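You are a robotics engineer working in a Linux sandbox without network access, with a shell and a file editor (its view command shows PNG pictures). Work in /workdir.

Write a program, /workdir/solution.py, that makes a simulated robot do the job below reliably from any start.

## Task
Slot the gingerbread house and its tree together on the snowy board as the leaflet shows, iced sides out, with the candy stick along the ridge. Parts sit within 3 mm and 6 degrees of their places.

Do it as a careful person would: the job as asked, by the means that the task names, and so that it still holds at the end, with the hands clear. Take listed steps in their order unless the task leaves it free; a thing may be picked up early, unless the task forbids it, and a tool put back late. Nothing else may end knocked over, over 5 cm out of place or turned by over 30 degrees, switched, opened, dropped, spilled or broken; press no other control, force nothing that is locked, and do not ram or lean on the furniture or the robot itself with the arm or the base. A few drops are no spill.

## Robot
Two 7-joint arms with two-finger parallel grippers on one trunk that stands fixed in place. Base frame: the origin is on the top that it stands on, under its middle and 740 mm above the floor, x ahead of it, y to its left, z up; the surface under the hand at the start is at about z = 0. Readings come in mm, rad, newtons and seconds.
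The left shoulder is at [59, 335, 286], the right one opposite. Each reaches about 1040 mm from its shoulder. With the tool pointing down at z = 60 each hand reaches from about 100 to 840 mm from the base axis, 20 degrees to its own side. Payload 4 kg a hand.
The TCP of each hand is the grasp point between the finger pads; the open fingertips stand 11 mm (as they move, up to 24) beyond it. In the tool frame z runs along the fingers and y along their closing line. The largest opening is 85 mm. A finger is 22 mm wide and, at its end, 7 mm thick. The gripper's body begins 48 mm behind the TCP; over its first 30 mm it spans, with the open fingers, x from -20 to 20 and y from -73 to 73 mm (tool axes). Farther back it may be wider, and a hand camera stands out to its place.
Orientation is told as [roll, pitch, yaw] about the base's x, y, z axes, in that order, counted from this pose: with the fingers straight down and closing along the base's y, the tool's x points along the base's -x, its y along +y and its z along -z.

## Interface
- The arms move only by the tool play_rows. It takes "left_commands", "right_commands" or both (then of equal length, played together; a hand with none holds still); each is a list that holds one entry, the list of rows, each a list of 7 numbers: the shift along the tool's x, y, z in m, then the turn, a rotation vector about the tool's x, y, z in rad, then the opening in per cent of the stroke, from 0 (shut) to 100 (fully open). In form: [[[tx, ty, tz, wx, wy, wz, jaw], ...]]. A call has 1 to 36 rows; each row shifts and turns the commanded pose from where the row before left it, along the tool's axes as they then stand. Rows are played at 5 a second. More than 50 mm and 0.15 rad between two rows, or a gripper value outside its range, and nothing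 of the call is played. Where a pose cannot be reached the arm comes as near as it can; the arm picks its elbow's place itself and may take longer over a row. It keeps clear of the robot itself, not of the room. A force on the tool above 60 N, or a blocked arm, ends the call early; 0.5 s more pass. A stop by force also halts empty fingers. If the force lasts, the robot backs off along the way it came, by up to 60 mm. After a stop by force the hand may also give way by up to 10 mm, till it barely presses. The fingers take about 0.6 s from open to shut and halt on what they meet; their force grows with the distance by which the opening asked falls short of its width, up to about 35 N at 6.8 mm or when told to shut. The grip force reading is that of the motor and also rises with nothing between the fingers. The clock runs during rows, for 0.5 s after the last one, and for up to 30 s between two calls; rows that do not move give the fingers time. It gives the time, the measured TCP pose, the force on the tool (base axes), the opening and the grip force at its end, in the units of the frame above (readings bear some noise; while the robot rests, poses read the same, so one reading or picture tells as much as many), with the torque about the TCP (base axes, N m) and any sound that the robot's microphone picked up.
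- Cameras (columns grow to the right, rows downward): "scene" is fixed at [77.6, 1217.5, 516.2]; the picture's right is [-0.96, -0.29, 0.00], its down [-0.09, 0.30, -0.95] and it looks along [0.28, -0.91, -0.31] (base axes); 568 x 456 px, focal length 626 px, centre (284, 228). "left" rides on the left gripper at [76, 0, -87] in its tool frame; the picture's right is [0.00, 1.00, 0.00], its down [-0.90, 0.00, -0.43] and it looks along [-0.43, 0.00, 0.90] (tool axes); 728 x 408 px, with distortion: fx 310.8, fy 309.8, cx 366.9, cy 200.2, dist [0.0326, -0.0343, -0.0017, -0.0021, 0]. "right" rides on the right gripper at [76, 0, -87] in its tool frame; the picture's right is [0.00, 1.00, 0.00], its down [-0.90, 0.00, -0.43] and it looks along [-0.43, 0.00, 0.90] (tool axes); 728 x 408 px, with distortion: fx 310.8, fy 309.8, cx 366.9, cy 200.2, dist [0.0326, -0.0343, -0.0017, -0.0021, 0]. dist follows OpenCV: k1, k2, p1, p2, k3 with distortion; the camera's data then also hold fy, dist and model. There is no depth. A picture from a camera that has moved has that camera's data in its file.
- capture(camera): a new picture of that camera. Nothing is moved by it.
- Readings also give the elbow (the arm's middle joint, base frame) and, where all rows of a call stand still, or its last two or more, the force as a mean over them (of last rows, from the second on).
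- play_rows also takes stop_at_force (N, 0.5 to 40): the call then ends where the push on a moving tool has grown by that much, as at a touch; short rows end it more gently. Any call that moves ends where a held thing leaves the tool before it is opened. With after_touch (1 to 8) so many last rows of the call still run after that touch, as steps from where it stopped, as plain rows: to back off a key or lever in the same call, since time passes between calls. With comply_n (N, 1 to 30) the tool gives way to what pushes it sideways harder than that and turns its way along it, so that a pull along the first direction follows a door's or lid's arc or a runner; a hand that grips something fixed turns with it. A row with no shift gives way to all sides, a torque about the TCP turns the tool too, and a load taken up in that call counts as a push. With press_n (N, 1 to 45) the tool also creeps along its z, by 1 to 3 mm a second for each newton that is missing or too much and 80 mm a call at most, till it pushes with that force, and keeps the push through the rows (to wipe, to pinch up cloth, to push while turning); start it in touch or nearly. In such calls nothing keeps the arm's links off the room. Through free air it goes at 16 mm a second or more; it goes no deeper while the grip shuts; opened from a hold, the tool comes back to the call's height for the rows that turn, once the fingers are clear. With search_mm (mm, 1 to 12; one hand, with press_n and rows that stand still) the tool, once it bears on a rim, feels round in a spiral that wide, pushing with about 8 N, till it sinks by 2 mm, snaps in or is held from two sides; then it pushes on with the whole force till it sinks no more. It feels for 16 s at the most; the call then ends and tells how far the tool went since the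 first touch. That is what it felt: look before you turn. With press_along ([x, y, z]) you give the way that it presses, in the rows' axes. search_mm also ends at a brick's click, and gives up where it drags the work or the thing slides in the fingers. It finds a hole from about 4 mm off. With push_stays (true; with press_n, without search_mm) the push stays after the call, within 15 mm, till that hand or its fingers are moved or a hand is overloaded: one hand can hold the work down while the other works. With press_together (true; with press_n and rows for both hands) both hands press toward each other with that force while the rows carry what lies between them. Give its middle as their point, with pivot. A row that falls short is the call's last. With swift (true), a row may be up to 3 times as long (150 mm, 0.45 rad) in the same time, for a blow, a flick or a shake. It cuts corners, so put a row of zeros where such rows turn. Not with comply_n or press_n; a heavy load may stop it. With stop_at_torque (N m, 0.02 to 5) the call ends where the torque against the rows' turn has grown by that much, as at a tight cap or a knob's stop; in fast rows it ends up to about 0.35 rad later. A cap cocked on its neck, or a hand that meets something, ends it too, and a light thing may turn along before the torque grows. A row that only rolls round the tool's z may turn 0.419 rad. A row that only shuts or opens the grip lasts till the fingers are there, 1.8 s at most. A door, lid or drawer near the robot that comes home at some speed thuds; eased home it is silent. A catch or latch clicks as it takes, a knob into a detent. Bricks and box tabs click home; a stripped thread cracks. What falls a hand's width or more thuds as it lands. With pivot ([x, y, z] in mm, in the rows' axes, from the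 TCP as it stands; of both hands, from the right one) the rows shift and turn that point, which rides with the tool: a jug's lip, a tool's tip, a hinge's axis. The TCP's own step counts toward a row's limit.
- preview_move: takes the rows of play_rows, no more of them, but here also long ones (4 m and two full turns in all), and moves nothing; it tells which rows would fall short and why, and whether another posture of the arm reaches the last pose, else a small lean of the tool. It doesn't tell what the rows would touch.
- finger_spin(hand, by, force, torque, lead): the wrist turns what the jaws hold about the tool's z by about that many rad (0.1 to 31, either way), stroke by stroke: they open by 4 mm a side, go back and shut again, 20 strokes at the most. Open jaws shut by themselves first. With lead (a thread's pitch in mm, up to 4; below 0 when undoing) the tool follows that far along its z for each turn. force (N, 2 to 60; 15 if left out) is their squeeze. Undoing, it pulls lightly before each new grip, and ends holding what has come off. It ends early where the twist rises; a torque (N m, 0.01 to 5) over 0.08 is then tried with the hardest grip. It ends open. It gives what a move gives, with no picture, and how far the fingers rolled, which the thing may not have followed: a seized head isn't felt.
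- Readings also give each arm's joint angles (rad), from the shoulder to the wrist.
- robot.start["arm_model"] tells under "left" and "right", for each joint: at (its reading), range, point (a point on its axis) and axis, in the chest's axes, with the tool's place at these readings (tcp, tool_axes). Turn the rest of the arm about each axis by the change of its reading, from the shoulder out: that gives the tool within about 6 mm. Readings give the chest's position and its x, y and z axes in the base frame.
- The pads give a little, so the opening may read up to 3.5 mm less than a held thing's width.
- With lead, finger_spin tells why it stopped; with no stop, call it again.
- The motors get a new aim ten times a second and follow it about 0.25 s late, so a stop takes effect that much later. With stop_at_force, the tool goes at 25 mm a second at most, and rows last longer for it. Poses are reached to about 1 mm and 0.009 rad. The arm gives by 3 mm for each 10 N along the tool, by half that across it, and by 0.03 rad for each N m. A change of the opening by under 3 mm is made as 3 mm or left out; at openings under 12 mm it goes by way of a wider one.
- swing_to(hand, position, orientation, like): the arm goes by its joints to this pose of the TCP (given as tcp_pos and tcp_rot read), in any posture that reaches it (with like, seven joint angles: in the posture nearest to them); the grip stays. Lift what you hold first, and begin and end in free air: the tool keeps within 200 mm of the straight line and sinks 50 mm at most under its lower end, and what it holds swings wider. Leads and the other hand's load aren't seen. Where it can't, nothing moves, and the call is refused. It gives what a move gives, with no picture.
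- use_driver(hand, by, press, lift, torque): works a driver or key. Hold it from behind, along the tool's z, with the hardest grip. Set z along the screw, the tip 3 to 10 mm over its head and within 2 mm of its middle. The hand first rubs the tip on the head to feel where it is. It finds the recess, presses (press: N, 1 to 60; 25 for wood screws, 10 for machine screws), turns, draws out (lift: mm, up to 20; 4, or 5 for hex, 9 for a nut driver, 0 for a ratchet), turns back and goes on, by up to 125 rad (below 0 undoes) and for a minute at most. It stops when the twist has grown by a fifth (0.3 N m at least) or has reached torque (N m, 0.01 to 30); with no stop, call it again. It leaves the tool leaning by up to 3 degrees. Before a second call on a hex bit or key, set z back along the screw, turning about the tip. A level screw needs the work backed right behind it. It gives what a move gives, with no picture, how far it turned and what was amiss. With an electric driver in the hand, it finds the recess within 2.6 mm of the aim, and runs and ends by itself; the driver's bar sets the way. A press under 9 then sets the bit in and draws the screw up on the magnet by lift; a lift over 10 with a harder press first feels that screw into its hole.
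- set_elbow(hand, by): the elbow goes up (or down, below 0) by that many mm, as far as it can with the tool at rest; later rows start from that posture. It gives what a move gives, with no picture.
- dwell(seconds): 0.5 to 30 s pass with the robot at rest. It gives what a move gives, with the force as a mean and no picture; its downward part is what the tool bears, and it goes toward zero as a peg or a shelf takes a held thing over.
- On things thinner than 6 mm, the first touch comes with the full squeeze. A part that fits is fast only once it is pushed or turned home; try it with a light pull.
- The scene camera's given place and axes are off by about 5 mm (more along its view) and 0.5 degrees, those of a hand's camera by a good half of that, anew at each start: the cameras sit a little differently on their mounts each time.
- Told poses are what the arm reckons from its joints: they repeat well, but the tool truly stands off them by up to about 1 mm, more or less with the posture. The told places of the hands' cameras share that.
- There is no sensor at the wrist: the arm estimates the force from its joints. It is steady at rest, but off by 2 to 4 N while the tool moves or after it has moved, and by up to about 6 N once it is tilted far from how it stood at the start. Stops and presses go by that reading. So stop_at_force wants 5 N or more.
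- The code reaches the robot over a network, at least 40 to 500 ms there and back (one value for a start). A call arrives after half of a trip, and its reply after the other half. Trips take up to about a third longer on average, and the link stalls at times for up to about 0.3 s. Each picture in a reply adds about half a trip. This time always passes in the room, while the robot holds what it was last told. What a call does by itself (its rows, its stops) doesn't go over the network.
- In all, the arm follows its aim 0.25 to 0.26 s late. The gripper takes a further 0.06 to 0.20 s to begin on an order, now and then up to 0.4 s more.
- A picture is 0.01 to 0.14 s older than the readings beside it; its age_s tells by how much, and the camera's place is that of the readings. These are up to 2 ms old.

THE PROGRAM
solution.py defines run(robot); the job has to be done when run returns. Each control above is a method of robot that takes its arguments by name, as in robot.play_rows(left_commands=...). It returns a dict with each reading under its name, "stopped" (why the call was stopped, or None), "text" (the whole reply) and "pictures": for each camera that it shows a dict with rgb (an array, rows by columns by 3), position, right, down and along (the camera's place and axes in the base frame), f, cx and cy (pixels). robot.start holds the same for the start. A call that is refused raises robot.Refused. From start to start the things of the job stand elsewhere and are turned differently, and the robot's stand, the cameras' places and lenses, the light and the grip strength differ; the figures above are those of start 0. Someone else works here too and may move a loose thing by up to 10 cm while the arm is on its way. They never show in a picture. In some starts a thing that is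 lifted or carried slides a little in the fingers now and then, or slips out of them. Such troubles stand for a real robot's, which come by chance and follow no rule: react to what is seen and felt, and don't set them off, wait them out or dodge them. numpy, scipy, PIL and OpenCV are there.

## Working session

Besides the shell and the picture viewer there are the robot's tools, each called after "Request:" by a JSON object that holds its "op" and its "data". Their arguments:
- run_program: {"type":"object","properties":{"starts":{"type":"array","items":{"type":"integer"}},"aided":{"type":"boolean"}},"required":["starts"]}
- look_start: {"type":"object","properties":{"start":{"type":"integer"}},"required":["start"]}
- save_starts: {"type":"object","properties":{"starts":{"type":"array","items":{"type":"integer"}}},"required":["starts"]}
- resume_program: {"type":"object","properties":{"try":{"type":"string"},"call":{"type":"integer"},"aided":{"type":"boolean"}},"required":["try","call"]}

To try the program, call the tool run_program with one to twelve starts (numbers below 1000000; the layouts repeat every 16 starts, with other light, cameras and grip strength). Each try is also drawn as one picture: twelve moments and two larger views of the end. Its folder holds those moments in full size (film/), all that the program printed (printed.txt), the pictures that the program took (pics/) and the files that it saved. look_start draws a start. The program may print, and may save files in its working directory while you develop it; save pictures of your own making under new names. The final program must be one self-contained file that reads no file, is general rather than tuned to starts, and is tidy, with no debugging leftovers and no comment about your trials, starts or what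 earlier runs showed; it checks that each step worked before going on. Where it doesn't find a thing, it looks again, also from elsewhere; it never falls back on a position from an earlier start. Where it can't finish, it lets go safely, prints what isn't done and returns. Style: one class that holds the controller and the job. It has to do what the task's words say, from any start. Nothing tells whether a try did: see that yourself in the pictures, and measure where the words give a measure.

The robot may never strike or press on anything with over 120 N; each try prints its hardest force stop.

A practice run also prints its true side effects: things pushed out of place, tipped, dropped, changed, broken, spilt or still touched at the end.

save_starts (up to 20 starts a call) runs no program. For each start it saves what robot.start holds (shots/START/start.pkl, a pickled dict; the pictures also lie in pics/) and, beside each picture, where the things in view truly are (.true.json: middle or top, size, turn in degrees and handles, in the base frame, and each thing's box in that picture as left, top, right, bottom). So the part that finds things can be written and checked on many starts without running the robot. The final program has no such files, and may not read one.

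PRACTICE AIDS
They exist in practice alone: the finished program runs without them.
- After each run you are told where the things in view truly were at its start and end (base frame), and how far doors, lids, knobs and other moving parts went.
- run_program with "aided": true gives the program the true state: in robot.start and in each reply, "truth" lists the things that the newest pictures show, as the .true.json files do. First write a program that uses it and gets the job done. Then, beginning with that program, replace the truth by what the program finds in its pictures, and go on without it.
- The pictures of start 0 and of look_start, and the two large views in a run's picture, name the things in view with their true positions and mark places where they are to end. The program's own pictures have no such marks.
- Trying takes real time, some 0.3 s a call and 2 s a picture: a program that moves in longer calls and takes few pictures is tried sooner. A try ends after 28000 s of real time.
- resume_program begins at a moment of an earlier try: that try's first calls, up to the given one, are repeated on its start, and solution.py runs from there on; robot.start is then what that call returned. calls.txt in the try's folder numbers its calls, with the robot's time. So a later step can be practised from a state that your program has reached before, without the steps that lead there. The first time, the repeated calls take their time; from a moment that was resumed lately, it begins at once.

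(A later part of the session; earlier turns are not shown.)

```bash
cd /workdir; ls -la . src dev runs; wc -l src/* dev/*; cat src/a_head.py src/b_shapes.py
```

```text
.:
total 68
drwxr-xr-x  8 agent agent  4096 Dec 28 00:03 .
drwxr-xr-x 22 root  root   4096 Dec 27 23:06 ..
drwxr-xr-x  2 agent agent  4096 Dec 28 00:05 dev
drwxr-xr-x  2 agent agent  4096 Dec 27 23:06 pics
drwxr-xr-x  6 agent agent  4096 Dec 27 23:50 runs
drwxr-xr-x 18 agent agent  4096 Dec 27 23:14 shots
-rw-r--r--  1 agent agent 34059 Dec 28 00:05 solution.py
drwxr-xr-x  2 agent agent  4096 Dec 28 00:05 src
drwxr-xr-x  3 agent agent  4096 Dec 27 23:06 start0

dev:
total 32
drwxr-xr-x 2 agent agent 4096 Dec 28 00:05 .
drwxr-xr-x 8 agent agent 4096 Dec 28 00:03 ..
-rw-r--r-- 1 agent agent 6140 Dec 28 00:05 aided.py
-rw-r--r-- 1 agent agent 2074 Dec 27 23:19 base.py
-rw-r--r-- 1 agent agent 2919 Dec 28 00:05 fake.py
-rw-r--r-- 1 agent agent 1807 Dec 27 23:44 geo.py
-rw-r--r-- 1 agent agent 1237 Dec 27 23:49 kin.py

runs:
total 24
drwxr-xr-x 6 agent agent 4096 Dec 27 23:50 .
drwxr-xr-x 8 agent agent 4096 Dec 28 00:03 ..
drwxr-xr-x 3 agent agent 4096 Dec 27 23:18 002_start5
drwxr-xr-x 4 agent agent 4096 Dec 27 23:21 003_start5
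drwxr-xr-x 4 agent agent 4096 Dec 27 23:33 004_start5
drwxr-xr-x 4 agent agent 4096 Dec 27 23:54 005_start5

src:
total 40
drwxr-xr-x 2 agent agent  4096 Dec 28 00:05 .
drwxr-xr-x 8 agent agent  4096 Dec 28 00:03 ..
-rw-r--r-- 1 agent agent  2484 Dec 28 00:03 a_head.py
-rw-r--r-- 1 agent agent  7205 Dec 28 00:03 b_shapes.py
-rw-r--r-- 1 agent agent  3542 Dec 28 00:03 d_arm.py
-rw-r--r-- 1 agent agent 14688 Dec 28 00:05 e_class.py
   87 src/a_head.py
  148 src/b_shapes.py
   67 src/d_arm.py
  267 src/e_class.py
   90 dev/aided.py
   36 dev/base.py
   41 dev/fake.py
   32 dev/geo.py
   27 dev/kin.py
  795 total
"""Builds the slot-together gingerbread house and its tree on the snowy board.

Lengths are in mm and angles in rad; a pose is a 4 x 4 matrix.  Parts are found by fitting their
outlines to the pictures of the hand cameras, and are slotted in under a guard on the force.
"""
from types import SimpleNamespace as Record

import cv2
import numpy as np
from scipy.spatial.transform import Rotation

HANDS = ("left", "right")
X, Y, Z = np.eye(3)
DOWN = np.diag([-1.0, 1.0, -1.0, 1.0])       # the tool's axes with the fingers straight down
DEG = np.pi / 180


# ---------------------------------------------------------------------------------- poses

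def shift(x=0.0, y=0.0, z=0.0):
    pose = np.eye(4)
    pose[:3, 3] = x, y, z
    return pose


def turn(rotation_vector):
    pose = np.eye(4)
    pose[:3, :3] = cv2.Rodrigues(np.asarray(rotation_vector, float))[0]
    return pose


def inverse(pose):
    return np.linalg.inv(pose)


def apply(pose, points):
    return points @ pose[:3, :3].T + pose[:3, 3]


def rotation_vector(pose):
    return Rotation.from_matrix(pose[..., :3, :3]).as_rotvec()


def offset(six):
    """The pose with this shift (three numbers) and rotation vector (three more)."""
    return shift(*six[:3]) @ turn(six[3:])


def difference(a, b):
    """The six numbers that lead from pose a to pose b, in the axes of a."""
    step = inverse(a) @ b
    return np.r_[step[:3, 3], rotation_vector(step)]


def norm(vectors):
    return np.linalg.norm(vectors, axis=-1)


def unit(vectors):
    return vectors / np.maximum(norm(vectors), 1e-9)[..., None]


def wrap(angle):
    return (angle + np.pi) % (2 * np.pi) - np.pi


def at_height(pose, z):
    return shift(z=z - pose[2, 3]) @ pose


def tool_coordinates(pose):
    """A tool pose as position, lean (a level rotation vector) and heading."""
    axis = np.cross(-Z, pose[:3, 2])
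    lean = unit(axis) * np.arctan2(norm(axis), -pose[2, 2])
    upright = turn(-lean) @ pose @ DOWN
    return np.r_[pose[:3, 3], lean[:2], np.arctan2(upright[1, 0], upright[0, 0])]


def tool_poses(coordinates):
    """The poses of many such coordinates."""
    rows = coordinates.reshape(-1, 6)
    turns = (Rotation.from_rotvec(np.c_[rows[:, 3:5], np.zeros(len(rows))])
             * Rotation.from_rotvec(rows[:, 5:] * Z))
    poses = np.tile(np.eye(4), (len(rows), 1, 1))
    poses[:, :3, :3] = turns.as_matrix() @ DOWN[:3, :3]
    poses[:, :3, 3] = rows[:, :3]
    return poses.reshape(coordinates.shape[:-1] + (4, 4))


# ---------------------------------------------------------------------------------- shapes
# A shape is a list of prisms.  An upright plate has x along it and z up from the middle of its
# foot; its iced face looks along -y.  A roof has z out of its iced face and y along the ridge.

THICK = 7.0
SLOT = 4.3                                   # half a slot's width
PITCH = 40 * DEG                             # of the roof
PEAK = 108.9                                 # of a gable, over its foot
PEG = 47.0                                   # from the peak to a peg's middle, along the slope
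SNOW = 14.0                                  # the top of the snowy board
TRAY = 8.0                                   # the top of the boards that the parts come on
UPRIGHT = turn(X * np.pi / 2)
ALONG_X = turn(Y * np.pi / 2)


def prism(outline, thickness, frame, colour=None, role="body", spacing=3.0):
    """An outline (counter-clockwise) drawn out to both sides of the x-y plane of a frame.

    Its role is "body", or "mark" for icing and holes, which show on a body of the given colour.
    Points along its edges are kept with the normals of the two faces that meet there.
    """
    corners = np.array(outline, float)
    sides = np.roll(corners, -1, 0) - corners
    along = np.c_[unit(sides), np.zeros(len(sides))]
    out = np.cross(along, Z)
    edges = []
    for i, length in enumerate(norm(sides)):
        start, count = np.r_[corners[i], 0], max(1, round(length / spacing))
        for cap in (1, -1) if thickness else (1,):
            for part in (np.arange(count) + 0.5) / count:
                point = start + along[i] * length * part + Z * cap * thickness / 2
                edges.append((point, along[i], Z * cap, out[i]))
        if thickness and np.cross(along[i - 1], along[i])[2] > 0.01:
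            count = max(2, round(thickness / spacing))
            for part in (np.arange(count) + 0.5) / count - 0.5:
                edges.append((start + Z * thickness * part, Z, out[i - 1], out[i]))
    edges = np.array(edges) @ frame[:3, :3].T
    edges[:, 0] += frame[:3, 3]
    hull = apply(frame, np.vstack([np.c_[corners, np.full(len(corners), cap * thickness / 2)]
                                   for cap in (1, -1)]))
    return Record(corners=corners, sides=sides, half=thickness / 2, frame=frame, colour=colour,
                  role=role, edges=edges, hull=hull)


def box(x, y):
    return [(x, -y), (x, y), (-x, y), (-x, -y)]


def disc(radius, corners=12):
    angles = np.arange(corners) * 2 * np.pi / corners
    return radius * np.c_[np.cos(angles), np.sin(angles)]


def rounded_box(x, y, radius):
    return [(sx * (x - radius) + radius * np.cos(a), sy * (y - radius) + radius * np.sin(a))
            for k, (sx, sy) in enumerate([(1, 1), (-1, 1), (-1, -1), (1, -1)])
            for a in (k + np.linspace(0, 1, 7)) * np.pi / 2]


def mirrored(right_half):
    return right_half + [(-x, z) for x, z in right_half[::-1] if x]


def slot(x, mouth, end):
    """A slot with a bevelled mouth, as an outline passes it from left to right."""
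    neck = mouth + np.sign(end - mouth) * 5
    return [(x - SLOT - 2.5, mouth), (x - SLOT, neck), (x - SLOT, end),
            (x + SLOT, end), (x + SLOT, neck), (x + SLOT + 2.5, mouth)]


def on_slope(down, out):
    """The point of a gable so far down its slope and so far out from it."""
    return (down * np.cos(PITCH) + out * np.sin(PITCH),
            PEAK - down * np.sin(PITCH) + out * np.cos(PITCH))


def make_shapes():
    peg = [on_slope(PEG + down, out)
           for down, out in [(8, 0), (8, 7), (5, 12), (-5, 12), (-8, 7), (-8, 0)]]
    boughs = [(30, 0), (30, 9), (19.4, 26), (24.6, 26), (13.6, 47), (17.5, 47)]
    plates = {
        "wall": ("brown", [(58, 0), (58, 60)] + slot(40, 60, 30)[::-1]),
        "gable": ("brown", slot(45, 0, 30.5) + [(63, 0), (63, 56)] + peg + [(0, PEAK)]),
        "short tree": ("green", boughs + [(10.2, 64)] + slot(0, 64, 32)[:2:-1]),
        "tall tree": ("green", slot(0, 0, 32.5)[3:] + boughs + [(0.8, 86)]),
    }
    shapes = {kind: [prism(mirrored(half), THICK, UPRIGHT, colour, spacing=2.5)]
              for kind, (colour, half) in plates.items()}
    shapes["roof"] = [prism(box(46, 62), THICK, shift(z=THICK / 2), "brown"),
                      prism(disc(11, 24), 13, shift(z=13.5))]
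    shapes["roof"] += [prism(disc(3.5, 8), 0, shift(x, y, THICK + 0.7), "brown", "mark")
                       for x in (-28, 28) for y in (-48, -24, 0, 24, 48)]
    shapes["candy"] = [prism(disc(5, 16), 110, ALONG_X, "red")]
    shapes["board"] = [prism(box(130, 90), SNOW, shift(z=SNOW / 2), "red", spacing=6),
                       prism(rounded_box(123.5, 83.5, 21), 0, shift(z=SNOW + 0.2), "red", "mark", 6)]
    rails = [(x + side, 0, 56, UPRIGHT) for x in (-81, 9) for side in (-8.1, 8.1)]
    rails += [(x, y, 8, ALONG_X) for x in (-81, 9) for y in (-63, 63)]
    rails += [(88 + side, -40 + y, 19, UPRIGHT) for side in (-8.1, 8.1) for y in (-18.5, 18.5)]
    rails += [(88, -40 + y, 10, ALONG_X) for y in (-35, 35)]
    shapes["board"] += [prism(disc(4), length, shift(x, y, SNOW + 4) @ way, "blue", spacing=5)
                        for x, y, length, way in rails]
    return shapes


def make_places():
    """Where the leaflet puts the parts, in the frame of the snowy board and in its order."""
    house, tree = shift(-36, 0, SNOW), shift(88, -40, SNOW)
    both = [house, house @ turn(Z * np.pi)]
    x, z = on_slope(PEG, 0)
    return {
        "wall": [side @ shift(45) @ turn(Z * np.pi / 2) for side in both],
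        "gable": [side @ shift(y=-40) for side in both],
        "roof": [side @ shift(x, 0, z) @ turn(Y * PITCH) for side in both],
        "candy": [house @ shift(z=PEAK + 5) @ turn(Z * np.pi / 2)],
        "short tree": [tree @ turn(Z * np.pi / 2)],
        "tall tree": [tree],
    }


SHAPES = make_shapes()
PLACES = make_places()
PLATES = ("wall", "gable", "short tree", "tall tree")
HULLS = {kind: np.vstack([p.hull for p in shape]) for kind, shape in SHAPES.items()}
EITHER_WAY = {kind: [np.eye(4)] + [turn(Z * np.pi)] * (kind not in ("wall", "gable", "board"))
              for kind in SHAPES}


def outline_distance(solid, flat):
    """How far points of a prism's own plane lie outside its outline; below 0 inside."""
    rel = flat[:, None] - solid.corners
    part = np.clip((rel * solid.sides).sum(-1) / (solid.sides ** 2).sum(-1), 0, 1)
    distance = norm(rel - part[..., None] * solid.sides).min(1)
    height = rel[..., 1] / np.where(solid.sides[:, 1] == 0, 1e-9, solid.sides[:, 1])
    crossings = (height >= 0) & (height < 1) & (rel[..., 0] < height * solid.sides[:, 0])
    return np.where(crossings.sum(1) % 2, -distance, distance)


def distance_to(shape, pose, points):
    """How far points lie from the bodies of a shape; below 0 inside."""
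    nearest = np.full(len(points), np.inf)
    for solid in shape:
        if solid.role == "body":
            local = apply(inverse(pose @ solid.frame), points)
            apart = np.c_[outline_distance(solid, local[:, :2]), abs(local[:, 2]) - solid.half]
            nearest = np.minimum(nearest, norm(np.maximum(apart, 0)) + np.minimum(apart.max(1), 0))
    return nearest
```

```bash
cd /workdir; cat src/d_arm.py src/e_class.py
```

```text
# ---------------------------------------------------------------------------------- arm and hand

TIP = 24.0                                   # the fingertips of a nearly shut hand, beyond the TCP
WRIST = 310.0                                # from the TCP back to the wrist
REACH = 715.0                                # from the shoulder to the wrist, at the most
ROW_SHIFT, ROW_TURN = 48.0, 0.145            # the longest row
OVER_ALL = 345.0                             # a TCP this high clears the leaflet


def fingertip(opening):
    return min(TIP, np.sqrt(57.0 ** 2 - (opening / 2 - 5) ** 2) - 32)


def hand_balls(opening):
    """Balls (x, y, z, radius in the tool's frame) that fill the hand and its camera."""
    inner, tip = opening / 2, fingertip(opening)
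    finger = [(x, inner + 3.5, tip - 3.5, 3.5) for x in (-6, 6)]
    finger += [(x, inner + 5, tip - back, 5) for x in (-6, 6) for back in (11, 20, 30)]
    finger += [(x, inner + y, tip - back, r) for x in (-7, 7) for y, back, r in [(12, 46, 12), (22, 54, 12)]]
    finger += [(0, 42 + inner / 3, -75, 20)]
    body = [(0, 0, -70, 26), (0, 0, -100, 42), (0, 0, -140, 44), (0, 0, -190, 48), (0, 0, -250, 50),
            (82, 0, -101, 23), (55, 0, -118, 14), (-48, 0, -104, 22), (52, 0, -155, 28)]
    return np.array(finger + [(x, -y, z, r) for x, y, z, r in finger] + body, float)


def make_arm(start, hand):
    model, axes = start["arm_model"][hand], np.array(start["chest axes"])
    points = np.array(model["point"]) @ axes + start["chest position"]
    tool = shift(*(np.array(model["tcp"]) @ axes + start["chest position"]))
    tool[:3, :3] = (np.array(model["tool_axes"]) @ axes).T
    spin = unit(np.array(model["axis"]) @ axes)
    return Record(at=np.array(model["at"]), limits=np.array(model["range"]), points=points, spin=spin,
                  cross=np.cross(np.eye(3), spin[:, None]), tool=tool, shoulder=points[1])


def forward(arm, joints):
    """For many sets of joint angles: tool poses, a point of each joint's axis, and the axes."""
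    turned, moved = np.tile(np.eye(3), (len(joints), 1, 1)), np.zeros((len(joints), 3))
    points, axes = [], []
    for i, angle in enumerate((joints - arm.at).T[..., None, None]):
        points.append(turned @ arm.points[i] + moved)
        axes.append(turned @ arm.spin[i])
        turned = turned @ (np.eye(3) + np.sin(angle) * arm.cross[i]
                           + (1 - np.cos(angle)) * (arm.cross[i] @ arm.cross[i]))
        moved = points[-1] - turned @ arm.points[i]
    poses = np.tile(np.eye(4), (len(joints), 1, 1))
    poses[:, :3, :3], poses[:, :3, 3] = turned, moved
    return poses @ arm.tool, np.stack(points, 1), np.stack(axes, 1)


def follow(arm, joints, goals, rounds=2):
    """Brings many arms toward their goals by the least joint motion, as the controller does."""
    for _ in range(rounds):
        poses, points, axes = forward(arm, joints)
        miss = np.c_[(goals - poses)[:, :3, 3] / 300,
                     np.cross(poses[:, :3, :3], goals[:, :3, :3], axis=1).sum(2) / 2]
        slope = np.concatenate([np.cross(axes, poses[:, None, :3, 3] - points) / 300, axes], 2)
        square = slope.transpose(0, 2, 1) @ slope + 2e-3 * np.eye(6)
        joints = joints + (slope @ np.linalg.solve(square, miss[..., None]))[..., 0]
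    return joints, norm(miss), points


def segment_distance(points, start, end):
    part = np.clip((points - start) @ (end - start) / ((end - start) @ (end - start)), 0, 1)
    return norm(points - start - part[..., None] * (end - start))


# ---------------------------------------------------------------------------------- the job

PARKED = {"left": (330, 560, OVER_ALL), "right": (330, -560, OVER_ALL)}
GRIP_HEIGHT = {"wall": 52, "gable": 94, "short tree": 56, "tall tree": 90.5}     # of the TCP
OPENING = {"roof": 46.0, "candy": 28.0, **dict.fromkeys(PLATES, 30.0)}
WIDTH = {"roof": 22.0, "candy": 10.0, **dict.fromkeys(PLATES, THICK)}
CONTACTS = {"wall": (8,), "gable": (60, 30), "short tree": (8,), "tall tree": (64, 32),
            "roof": (12,), "candy": (4,)}    # how far short of home a part may first catch
STAND_OFF = {"wall": 24, "gable": 74, "short tree": 24, "tall tree": 78, "roof": 60, "candy": 35}


def standard_grips(kind):
    """Ways to hold a part: the tool's pose in the part's frame, and a cost for being awkward."""
    grips = []
    for heading in (0, np.pi):
        for lean in (0, -20 * DEG, 20 * DEG):
            if kind == "roof":
                skews, point, depth = (0, -25 * DEG, 25 * DEG), 15 + 7 * abs(lean), TIP - 6
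            elif kind == "candy":
                skews, point, depth = (0,), 4 * abs(lean), TIP - 3.5
            else:
                skews, point, depth = (0,), GRIP_HEIGHT[kind] - 12 + 10 * abs(lean), 12
            for skew in skews:
                grip = shift(z=point) @ turn(Z * (heading + skew)) @ DOWN @ turn(Y * lean) @ shift(z=-depth)
                grips.append((grip, abs(lean) * (8 if kind == "roof" else 40) + abs(skew) * 5))
    return grips


class HouseBuilder:
    def __init__(self, robot):
        self.robot = robot
        self.now = robot.start
        self.arms = {hand: make_arm(robot.start, hand) for hand in HANDS}
        self.aim = {hand: self.tool(hand) for hand in HANDS}
        self.jaw = dict.fromkeys(HANDS, 100.0)
        self.parked = set()
        self.board = None
        self.parts = []
        self.held = None

    # ------------------------------------------------------------------------------ moving

    def tool(self, hand):
        rolled = turn(Rotation.from_euler("xyz", self.now[hand + "_tcp_rot"]).as_rotvec())
        return shift(*self.now[hand + "_tcp_pos"]) @ rolled @ DOWN

    def joints(self, hand):
        return np.array(self.now[hand + "_joint angles"])

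    def rows(self, hand, steps):
        """Rows from the hand's aim through steps of (pose, opening or None, longest shift)."""
        rows = []
        for goal, opening, stride in steps:
            if opening is not None:
                self.jaw[hand] = min(100.0, opening / 0.85)
            start, whole = self.aim[hand], difference(self.aim[hand], goal)
            count = int(np.ceil(max(norm(whole[:3]) / stride, norm(whole[3:]) / ROW_TURN, 0.5)))
            for k in range(1, count + 1):
                pose = start @ offset(whole * k / count)
                row = difference(self.aim[hand], pose) * np.repeat([0.001, 1], 3)
                rows.append((np.round(row, 7).tolist() + [self.jaw[hand]], pose))
                self.aim[hand] = pose
        return rows

    def play(self, steps, **options):
        """Plays the steps of one or both hands, and tells whether they ran to their end."""
        rows = {hand: self.rows(hand, steps[hand]) for hand in steps}
        length = max(map(len, rows.values()))
        for hand, own in rows.items():
            own += [([0.0] * 6 + [self.jaw[hand]], self.aim[hand])] * (length - len(own))
        for first in range(0, length, 36):
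            commands = {hand + "_commands": [[row for row, _ in own[first:first + 36]]]
                        for hand, own in rows.items()}
            self.now = self.robot.play_rows(**commands, **options)
            if self.now["stopped"]:
                for hand in rows:
                    self.aim[hand] = self.tool(hand)
                return False
        arrived = True
        for hand in rows:
            miss = difference(self.aim[hand], self.tool(hand))
            near = norm(miss[:3]) < 4 and norm(miss[3:]) < 0.03
            if not (options and near):
                self.aim[hand] = self.aim[hand] @ offset(miss * (0.25 if near else 1))
            arrived &= near
        return arrived

    def ceiling(self, hand, poses):
        """The greatest height at which the arm still reaches each of these tool poses."""
        shoulder = self.arms[hand].shoulder
        wrist = poses[..., :3, 3] - WRIST * poses[..., :3, 2] - shoulder
        return poses[..., 2, 3] - wrist[..., 2] + np.sqrt(np.maximum(REACH ** 2 - norm(wrist[..., :2]) ** 2, 0))

    def strain(self, hand, joints, points, poses):
        """A cost for each posture: for joints near their ends, a low arm and the robot in the way."""
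        arm = self.arms[hand]
        margin = np.minimum(joints - arm.limits[:, 0], arm.limits[:, 1] - joints)
        cost = (np.maximum(1 - margin / 0.3, 0) ** 2 * [10, 10, 10, 25, 10, 20, 6]).sum(1)
        cost += 8 * np.maximum(1 - abs(joints[:, 5]) / 0.3, 0)
        links = np.stack([points[:, 2], points[:, 3], (points[:, 3] + points[:, 5]) / 2], 1)
        cost += np.maximum(345 - points[:, 2, 2], 0) + np.maximum(345 - points[:, 3, 2], 0)
        balls = np.array([(0, 0, -10, 30), (82, 0, -101, 26), (0, 0, -90, 60), (0, 0, -170, 60), (0, 0, -290, 52)])
        centres = np.concatenate([balls[:, :3] @ poses[:, :3, :3].transpose(0, 2, 1)
                                  + poses[:, None, :3, 3], links], 1)
        radii = np.r_[balls[:, 3], 48, 48, 48]
        other = HANDS[1 - HANDS.index(hand)]
        foot = self.arms[other].shoulder * [1, 1, 0]
        rods = [(0 * Z, 100 * Z, 50), (100 * Z, np.array([-190, 0, 850]), 20),
                (foot, foot + 700 * Z, 55), (np.array(PARKED[other]), np.array(PARKED[other]) + WRIST * Z, 90)]
        gap = np.min([segment_distance(centres, a, b) - radii - r for a, b, r in rods], (0, 2))
        own = segment_distance(centres[:, :5], arm.shoulder * [1, 1, 0], arm.shoulder) - radii[:5] - 52
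        return cost + (np.maximum(35 - np.minimum(gap, own.min(1)), 0) / 5) ** 2

    def rehearse(self, hand, paths, counts):
        """Costs (about seconds) of many paths of tool coordinates, so many steps to each leg."""
        joints = np.tile(self.joints(hand), (len(paths), 1))
        cost = np.zeros(len(paths))
        for leg, count in enumerate(counts):
            start, span = paths[:, leg], paths[:, leg + 1] - paths[:, leg]
            cost += np.maximum(norm(span[:, :3]) / ROW_SHIFT, norm(span[:, 3:]) / ROW_TURN) / 5
            worst = np.zeros(len(paths))
            for k in range(1, count + 1):
                goals = tool_poses(start + span * k / count)
                joints, miss, points = follow(self.arms[hand], joints, goals, 4 if k == count else 2)
                worst = np.maximum(worst, self.strain(hand, joints, points, goals))
            cost += worst + 5000 * np.maximum(miss - 0.005, 0)
        return cost

    @staticmethod
    def windings(start, goal):
        """The goal's coordinates, for turning there from the start one way round or the other."""
        short = wrap(goal[5] - start[5])
        return [np.r_[goal[:5], start[5] + angle] for angle in (short, short - np.copysign(2 * np.pi, short))]

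    def things(self):
        return [thing for thing in [self.board] + self.parts if thing and thing is not self.held]

    def clear_heights(self, hand, poses):
        """For each tool pose, the height at which the hand and its load pass over what is there."""
        balls = hand_balls(self.jaw[hand] * 0.85)
        if self.held:
            rim = apply(self.held.in_hand, SHAPES[self.held.kind][0].edges[::4, 0])
            balls = np.vstack([balls, np.c_[rim, np.zeros(len(rim))]])
        reach = balls[:, :3] @ poses[:, :3, :3].transpose(0, 2, 1)
        spots = reach[..., :2] + poses[:, None, :2, 3]
        ground = np.full(spots.shape[:2], 24.0)
        for thing in self.things():
            hull = apply(thing.pose, HULLS[thing.kind])
            middle, size, angle = cv2.minAreaRect(hull[:, :2].astype(np.float32))
            local = abs((spots - middle) @ turn(Z * angle * DEG)[:2, :2]) - np.array(size) / 2
            over = norm(np.maximum(local, 0)) < balls[:, 3] + 22
            ground[over] = np.maximum(ground[over], hull[:, 2].max())
        return (ground + balls[:, 3] - reach[..., 2]).max(1) + 14

    def route(self, hand, goal, start=None, height=0.0):
        """Steps that take the hand to a pose, over all that stands between."""
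        first = tool_coordinates(self.aim[hand] if start is None else start)
        ends = self.windings(first, tool_coordinates(goal))
        last = ends[np.argmin(self.rehearse(hand, np.array([[first, end] for end in ends]), [10]))]
        span = last - first
        count = int(max(norm(span[:2]) / ROW_SHIFT, norm(span[3:]) / ROW_TURN)) + 1
        fine = tool_poses(first + span * np.linspace(0, 1, 3 * count + 1)[:, None])
        need = np.maximum(self.clear_heights(hand, fine), np.minimum(height, self.ceiling(hand, fine)))
        need = np.maximum(need, np.minimum(fine[:, 2, 3], self.ceiling(hand, fine)))
        need = np.minimum(np.maximum.accumulate(need), np.maximum.accumulate(need[::-1])[::-1])
        need = np.maximum(need, np.maximum(np.r_[need[1:], 0], np.r_[0, need[:-1]]) - 8)
        poses = [at_height(pose, z) for pose, z in zip(fine[::3], need[::3])]
        if need[0] < first[2] + 10:
            poses = poses[1:]
        if need[-1] < last[2] + 10:
            poses = poses[:-1]
        return [(pose, None, ROW_SHIFT + 1.5) for pose in poses + [goal]]

    def travel(self, hand, goal, opening=None, before=(), height=0.0):
        """Moves through free air, after some first steps; tells whether the hand got there."""
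        if hand in self.parked:
            self.parked.discard(hand)
            height = OVER_ALL
        steps = self.route(hand, goal, before[-1][0] if before else None, height)
        steps[0] = (steps[0][0], opening, steps[0][2])
        if self.play({hand: list(before) + steps}):
            return True
        return not self.now["stopped"] and self.play({hand: [(goal, None, ROW_SHIFT)]})

    def parking(self, hand):
        """The steps to the hand's place of rest, where it keeps its heading relative to the arm."""
        shoulder, here = self.arms[hand].shoulder, tool_coordinates(self.aim[hand])
        bearings = [np.arctan2(*(np.array(spot[:2]) - shoulder[:2])[::-1]) for spot in (here, PARKED[hand])]
        heading = here[5] + wrap(bearings[1] - bearings[0])
        return self.route(hand, tool_poses(np.r_[PARKED[hand], 0, 0, heading]), height=OVER_ALL)

    def make_way_for(self, hand):
        other = HANDS[1 - HANDS.index(hand)]
        if other not in self.parked:
            self.play({other: self.parking(other)})
            self.parked.add(other)

    def unwind(self, hand):
        """Brings an arm whose shoulder is turned backward into the usual posture, high up."""
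        arm, joints = self.arms[hand], self.joints(hand)
        if joints[1] > 0 or abs(joints[0]) < 1.5:
            return
        goal = at_height(self.aim[hand], OVER_ALL + 60)
        self.play({hand: [(goal, None, ROW_SHIFT)]})
        like = self.joints(hand) * [1, -1, 1, 1, 1, 1, 1]
        like[[0, 2]] = wrap(like[[0, 2]] + np.pi)
        self.now = self.robot.swing_to(
            hand=hand, position=goal[:3, 3].tolist(), like=np.clip(like, *arm.limits.T).tolist(),
            orientation=Rotation.from_matrix((goal @ DOWN)[:3, :3]).as_euler("xyz").tolist())
        self.aim[hand] = self.tool(hand)

    # ------------------------------------------------------------------------------ planning

    def hand_gap(self, pose, opening, part):
        """The least distance of the hand, at this pose, from the table and all things but one."""
        balls = hand_balls(opening)
        centres = apply(pose, balls[:, :3])
        gaps = [distance_to(SHAPES[thing.kind][:2], thing.pose, centres) for thing in self.things()
                if thing is not part and norm(thing.pose[:3, 3] - pose[:3, 3]) < 300]
        return (np.min(gaps + [centres[:, 2]], 0) - balls[:, 3]).min()

    def open_places(self, kind):
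        taken = [part.place for part in self.parts if part.kind == kind]
        return [index for index in range(len(PLACES[kind])) if index not in taken]

    def choose(self, kind):
        """The easiest way to take a loose part of this kind to a place, minding the part after it."""
        loose = [part for part in self.parts if part.kind == kind and part.place is None]
        places, plans = self.open_places(kind), []
        for hand in HANDS:
            here, own, paths = tool_coordinates(self.aim[hand]), [], []
            for part in loose:
                for grip, awkward in standard_grips(kind):
                    pick = part.pose @ grip
                    if self.ceiling(hand, pick) <= pick[2, 3]:
                        continue
                    for place in places:
                        for way in EITHER_WAY[kind]:
                            put = self.board.pose @ PLACES[kind][place] @ way @ grip
                            if self.ceiling(hand, put) <= put[2, 3]:
                                continue
                            cost = awkward + 6 * (hand in self.parked) + 5 * (kind == "roof" and put[2, 0] < 0)
                            for there in self.windings(here, tool_coordinates(pick)):
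                                for home in self.windings(there, tool_coordinates(put)):
                                    up = [np.r_[spot[:2], spot[2] + 100, spot[3:]] for spot in (there, home)]
                                    paths.append([here, up[0], there, up[0], up[1], home])
                                    own.append(Record(hand=hand, part=part, grip=grip, place=place, way=way,
                                                      pick=pick, put=put, cost=cost))
            if own:
                for plan, cost in zip(own, self.rehearse(hand, np.array(paths), [6, 1, 1, 6, 1])):
                    plan.cost += cost
            plans += own
        best = {}
        for plan in sorted(plans, key=lambda plan: plan.cost):
            key = (id(plan.part), plan.place)
            if key not in best and plan.cost < 400 and min(
                    self.hand_gap(pose, OPENING[kind], plan.part) for pose in (plan.pick, plan.put)) > -1.5:
                best[key] = plan

        def with_next(plan):
            rest = [other.cost for other in best.values()
                    if other.part is not plan.part and other.place != plan.place]
            return plan.cost + 0.95 * min(rest, default=500)

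        return min(best.values(), key=with_next, default=None)
```

```bash
cd /workdir; cat dev/aided.py dev/fake.py dev/geo.py
```

```text
    # ------------------------------------------------------------------------------ aided
    def truth_pose(self,t,kind):
        c=np.array(t['centre']); yaw=t['yaw']*DEG
        if kind=='candy': return shift(*c)@turn(Z*(yaw+np.pi/2))
        return shift(c[0],c[1],t['foot_top_z'][0])@turn(Z*yaw)
    def take_truth(self,truth):
        names={'snowy cake board':'board','gingerbread side wall':'wall','gingerbread gable':'gable','gingerbread roof':'roof','short biscuit tree':'short tree','tall biscuit tree':'tall tree','candy stick':'candy'}
        for t in truth:
            k=names.get(t['name'])
            if not k: continue
            P=self.truth_pose(t,k)
            if k=='board':
                if self.board is None: self.board=Record(kind='board',pose=P)
                self.board.pose=P; continue
            if t['centre'][2]>70 or norm(np.array(t['centre'][:2])-self.board.pose[:2,3])<120 if self.board else False: continue
            same=[p for p in self.parts if p.kind==k]
            near=[p for p in same if norm(p.pose[:2,3]-P[:2,3])<130]
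            if near:
                if near[0].place is None and near[0] is not self.held:
                    if norm(near[0].pose[:2,3]-P[:2,3])>3: print('MOVED',k,near[0].pose[:3,3].round(),t)
                    near[0].pose=P
            elif len(same)<len(PLACES[k]): self.parts.append(Record(kind=k,pose=P,place=None))
    def snap(self,hand,tag):
        r=self.robot.capture(camera=hand)
        LOG.append(dict(tag=tag,hand=hand,pic=r['pictures'][hand],truth=r['truth'],tool=self.tool(hand),opening=self.now[hand+'_opening'],t=self.now['t']))
        self.take_truth(r['truth']); return r['truth']
    def say(self,hand,tag):
        print(f"{self.now['t']:.1f} {tag} {hand} {self.now[hand+'_tcp_pos']} q{np.round(self.joints(hand),2).tolist()} f{self.now[hand+'_ft_force']} o{self.now[hand+'_opening']} {self.now['stopped'] or ''}"[:330], [l for l in self.now['text'].split('\n') if 'reach' in l or 'sound' in l or 'hear' in l or 'short' in l])
    def survey(self):
        self.take_truth(self.robot.start['truth'])
        for h in HANDS: self.unwind(h); self.say(h,'unwound')
        for x,lean in ((300,15),(520,5)):
            steps={h:self.route(h,shift(x,s*200,OVER_ALL)@turn(Y*lean*DEG)@DOWN,height=OVER_ALL) for h,s in zip(HANDS,(1,-1))}
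            self.play(steps)
            for h in HANDS: self.say(h,'survey'); self.snap(h,'survey')
    def rel(self,truth,hand):
        T=self.tool(hand)
        for t in truth:
            if norm(np.array(t['centre'])-T[:3,3])<70 and 'board' not in t['name']:
                print('    near:',t['name'],'in tool',apply(inverse(T),np.array(t['centre'])).round(1),'in board',apply(inverse(self.board.pose),np.array(t['centre'])).round(1),'yaw',round(t['yaw']-np.degrees(np.arctan2(self.board.pose[1,0],self.board.pose[0,0]))),'tilt',t['tilt'])
    def place_one(self,kind):
        t0=time.process_time(); plan=self.choose(kind); print('PLAN',kind,plan and (plan.hand,plan.place,round(plan.cost,1),tool_coordinates(plan.grip).round(2).tolist()),round(time.process_time()-t0,2))
        if not plan: return False
        hand,part=plan.hand,plan.part
        self.make_way_for(hand)
        top=apply(part.pose,HULLS[kind])[:,2].max()
        for tag in ('high','low'):
            pick=part.pose@plan.grip
            z=max(top+TIP+14,170 if tag=='high' else 85)
            look=pick@shift(z=-(z-pick[2,3])/-pick[2,2])
            if tag=='high': self.travel(hand,look,OPENING[kind])
            else: self.play({hand:[(look,None,40)]})
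            self.say(hand,tag); self.snap(hand,kind+' '+tag)
        pick=part.pose@plan.grip
        self.play({hand:[(pick@shift(z=-(look[2,3]-pick[2,3]-5)),None,5),(pick,None,5)]},stop_at_force=8); self.say(hand,'down')
        self.play({hand:[(self.aim[hand],0,5)]}); self.say(hand,'shut'); self.rel(self.snap(hand,kind+' shut'),hand)
        part.in_hand=inverse(self.tool(hand))@part.pose; self.held=part
        def goal(): return self.board.pose@PLACES[kind][plan.place]@plan.way
        out=goal()[:3,2]
        self.travel(hand,shift(*(out*STAND_OFF[kind]))@goal()@inverse(part.in_hand),before=[(shift(z=22)@self.aim[hand],None,11)])
        self.say(hand,'carried'); self.rel(self.snap(hand,kind+' carried'),hand)
        if self.now['stopped'] or self.now[hand+'_opening']<2:
            print(self.now['text']); self.robot.dwell(seconds=1); r=self.robot.capture(camera='scene'); print(r['truth']); self.snap(hand,'dropped')
            part.place=plan.place; self.held=None; self.play({hand:[(at_height(self.aim[hand],200),40,40)]}); self.snap(hand,'dropped'); return True
        put=goal()@inverse(part.in_hand)
        at=lambda d: shift(*(out*d))@put
        steps=[]
        if kind in ('roof','candy'): self.play({hand:[(at(CONTACTS[kind][0]+12),None,20)]}); self.rel(self.snap(hand,kind+' near'),hand)
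        for d in CONTACTS[kind]: steps+=[(at(d+3),None,5),(at(d-3),None,3)]
        steps+=[(at(3),None,5)]*(CONTACTS[kind][-1]>8)+[(at(-3),None,2)]
        self.play({hand:steps},stop_at_force=7); self.say(hand,'in'); print('    left',((self.tool(hand)-put)[:3,3]@out).round(1))
        self.held=None; part.place=plan.place; part.pose=goal()
        a=self.aim[hand]
        self.play({hand:[(a,OPENING[kind],5),(a@shift(z=-30),None,15),(shift(z=25)@a@shift(z=-50),None,40)]}); self.say(hand,'out'); tr=self.snap(hand,kind+' out')
        for t in tr:
            c=apply(inverse(self.board.pose),np.array(t['centre']))
            if abs(c[0])<130 and abs(c[1])<90 and 'board' not in t['name']: print('      on board',t['name'],c.round(1),round(t['yaw']-np.degrees(np.arctan2(self.board.pose[1,0],self.board.pose[0,0]))),t['tilt'])
        print('      board',self.board.pose[:3,3],round(np.degrees(np.arctan2(self.board.pose[1,0],self.board.pose[0,0]))))
        return True
    def build(self):
        self.survey()
        for kind in PLACES:
            for _ in PLACES[kind]: self.place_one(kind)

import time,pickle
LOG=[]
def run(robot):
    try: HouseBuilder(robot).build()
    finally: pickle.dump(LOG,open('log.pkl','wb'))
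# kinematic stand-in for the robot: checks plans offline (truth only)
import sys,pickle,json,numpy as np,importlib.util
spec=importlib.util.spec_from_file_location('S','/workdir/solution.py'); S=importlib.util.module_from_spec(spec); spec.loader.exec_module(S)
class Fake:
    Refused=ValueError
    def __init__(s,n):
        s.start=pickle.load(open(f'/workdir/shots/{n}/start.pkl','rb')); seen={}
        for c in ['scene','left','right']:
            for t in json.load(open(f'/workdir/shots/{n}/pics/000_{c}.true.json'))['things']: seen[(t['name'],tuple(t['centre']))]=t
        s.start['truth']=list(seen.values()); s.now=dict(s.start); s.arms={h:S.make_arm(s.start,h) for h in S.HANDS}
        s.q={h:np.array(s.start[h+'_joint angles']) for h in S.HANDS}; s.cmd={h:S.forward(s.arms[h],s.q[h][None])[0][0] for h in S.HANDS}; s.minm=9;s.minz=999
    def rep(s):
        s.now=dict(s.now); s.now['text']=''
        for h in S.HANDS:
            T=S.forward(s.arms[h],s.q[h][None])[0][0]
            s.now[h+'_tcp_pos']=T[:3,3].round(1).tolist(); s.now[h+'_tcp_rot']=S.Rotation.from_matrix((T@S.DOWN)[:3,:3]).as_euler('xyz').tolist(); s.now[h+'_joint angles']=s.q[h].tolist()
        return s.now
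    def play_rows(s,**kw):
        for h in S.HANDS:
            if h+'_commands' in kw:
                rows=kw[h+'_commands'][0]; assert len(rows)<=36
                for r in rows:
                    assert S.norm(np.array(r[:3]))<=0.05 and S.norm(np.array(r[3:6]))<=0.15,r
                    s.cmd[h]=s.cmd[h]@S.offset(np.array(r[:6])*np.repeat([1000,1],3))
                    q,m,p=S.follow(s.arms[h],s.q[h][None],s.cmd[h][None],5); s.q[h]=q[0]
                    mm=np.minimum(q[0]-s.arms[h].limits[:,0],s.arms[h].limits[:,1]-q[0]); 
                    if mm.min()<s.minm: s.minm=mm.min(); s.minj=mm.argmin()+1
                    s.minz=min(s.minz,p[0,2,2])
                s.now[h+'_opening']=max(6,rows[-1][6]*.85)
        s.now['t']+=len(rows)*.2+.7; return s.rep()
    def swing_to(s,hand,position,orientation,like):
        s.cmd[hand]=S.shift(*position)@S.turn(S.Rotation.from_euler('xyz',orientation).as_rotvec())@S.DOWN
        s.q[hand]=S.follow(s.arms[hand],np.array([like]),s.cmd[hand][None],9)[0][0]; return s.rep()
    def capture(s,camera): s.now['t']+=.4; return dict(pictures={camera:None},truth=[])
if __name__=='__main__':
    import io,contextlib
    for n in map(int,sys.argv[1:]):
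        f=Fake(n); b=io.StringIO()
        with contextlib.redirect_stdout(b): S.HouseBuilder(f).build()
        L=[l for l in b.getvalue().split('\n') if l.startswith('PLAN')]
        print(n,'t',round(f.now['t']),'margin',round(f.minm,2),f.minj,'minz',round(f.minz),' '.join((lambda p:f"{p[0][0]}{p[2]}/{np.degrees(np.hypot(*p[3][3:5])):.0f}" if p else 'NONE')(eval(l[l.find('('):l.rfind(')')+1].replace('np.float64','')) if '(' in l else None) for l in L), 'cpu',max(float(l.split()[-1]) for l in L))
import numpy as np, cv2, pickle
def proj(pic,P):
    P=np.asarray(P,float); d=P-pic['position']
    z=d@pic['along']; x=d@pic['right']/z; y=d@pic['down']/z
    if 'dist' in pic:
        k1,k2,p1,p2,k3=pic['dist']; r2=x*x+y*y; g=1+k1*r2+k2*r2*r2+k3*r2**3
        x,y=x*g+2*p1*x*y+p2*(r2+2*x*x), y*g+p1*(r2+2*y*y)+2*p2*x*y
    return np.stack([pic['f']*x+pic['cx'],pic.get('fy',pic['f'])*y+pic['cy']],-1)
def rect(pic,o,u,v,ur,vr,s,grid=10,gain=1.0):
    U,V=np.meshgrid(np.arange(ur[0],ur[1],1/s),np.arange(vr[1],vr[0],-1/s))
    P=np.array(o,float)+U[...,None]*np.array(u,float)+V[...,None]*np.array(v,float)
    q=proj(pic,P).astype(np.float32)
    im=cv2.remap(pic['rgb'],q[...,0],q[...,1],cv2.INTER_CUBIC)
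    im=np.clip(255*(im/255.)**(1/gain),0,255).astype(np.uint8)
    if grid:
        o2=im.copy()
        for a in range(int(np.ceil(ur[0]/grid))*grid,int(ur[1]),grid):
            X=int(round((a-ur[0])*s)); cv2.line(o2,(X,0),(X,im.shape[0]),(0,255,255),1)
        for b in range(int(np.ceil(vr[0]/grid))*grid,int(vr[1]),grid):
            Y=int(round((vr[1]-b)*s)); cv2.line(o2,(0,Y),(im.shape[1],Y),(0,255,255),1)
        im=cv2.addWeighted(im,0.7,o2,0.3,0)
        for a in range(int(np.ceil(ur[0]/grid))*grid,int(ur[1]),grid):
            X=int(round((a-ur[0])*s)); cv2.putText(im,str(a),(X+2,12),0,0.4,(255,255,0),1)
        for b in range(int(np.ceil(vr[0]/grid))*grid,int(vr[1]),grid):
            Y=int(round((vr[1]-b)*s)); cv2.putText(im,str(b),(2,Y-2),0,0.4,(255,255,0),1)
    return im
def save(f,im): cv2.imwrite(f,im[...,::-1])
def tile(ims,cols):
    h=max(i.shape[0] for i in ims); w=max(i.shape[1] for i in ims); r=-(-len(ims)//cols)
    M=np.zeros((h*r,w*cols,3),np.uint8)
    for k,i in enumerate(ims): M[k//cols*h:k//cols*h+i.shape[0],k%cols*w:k%cols*w+i.shape[1]]=i
    return M
```

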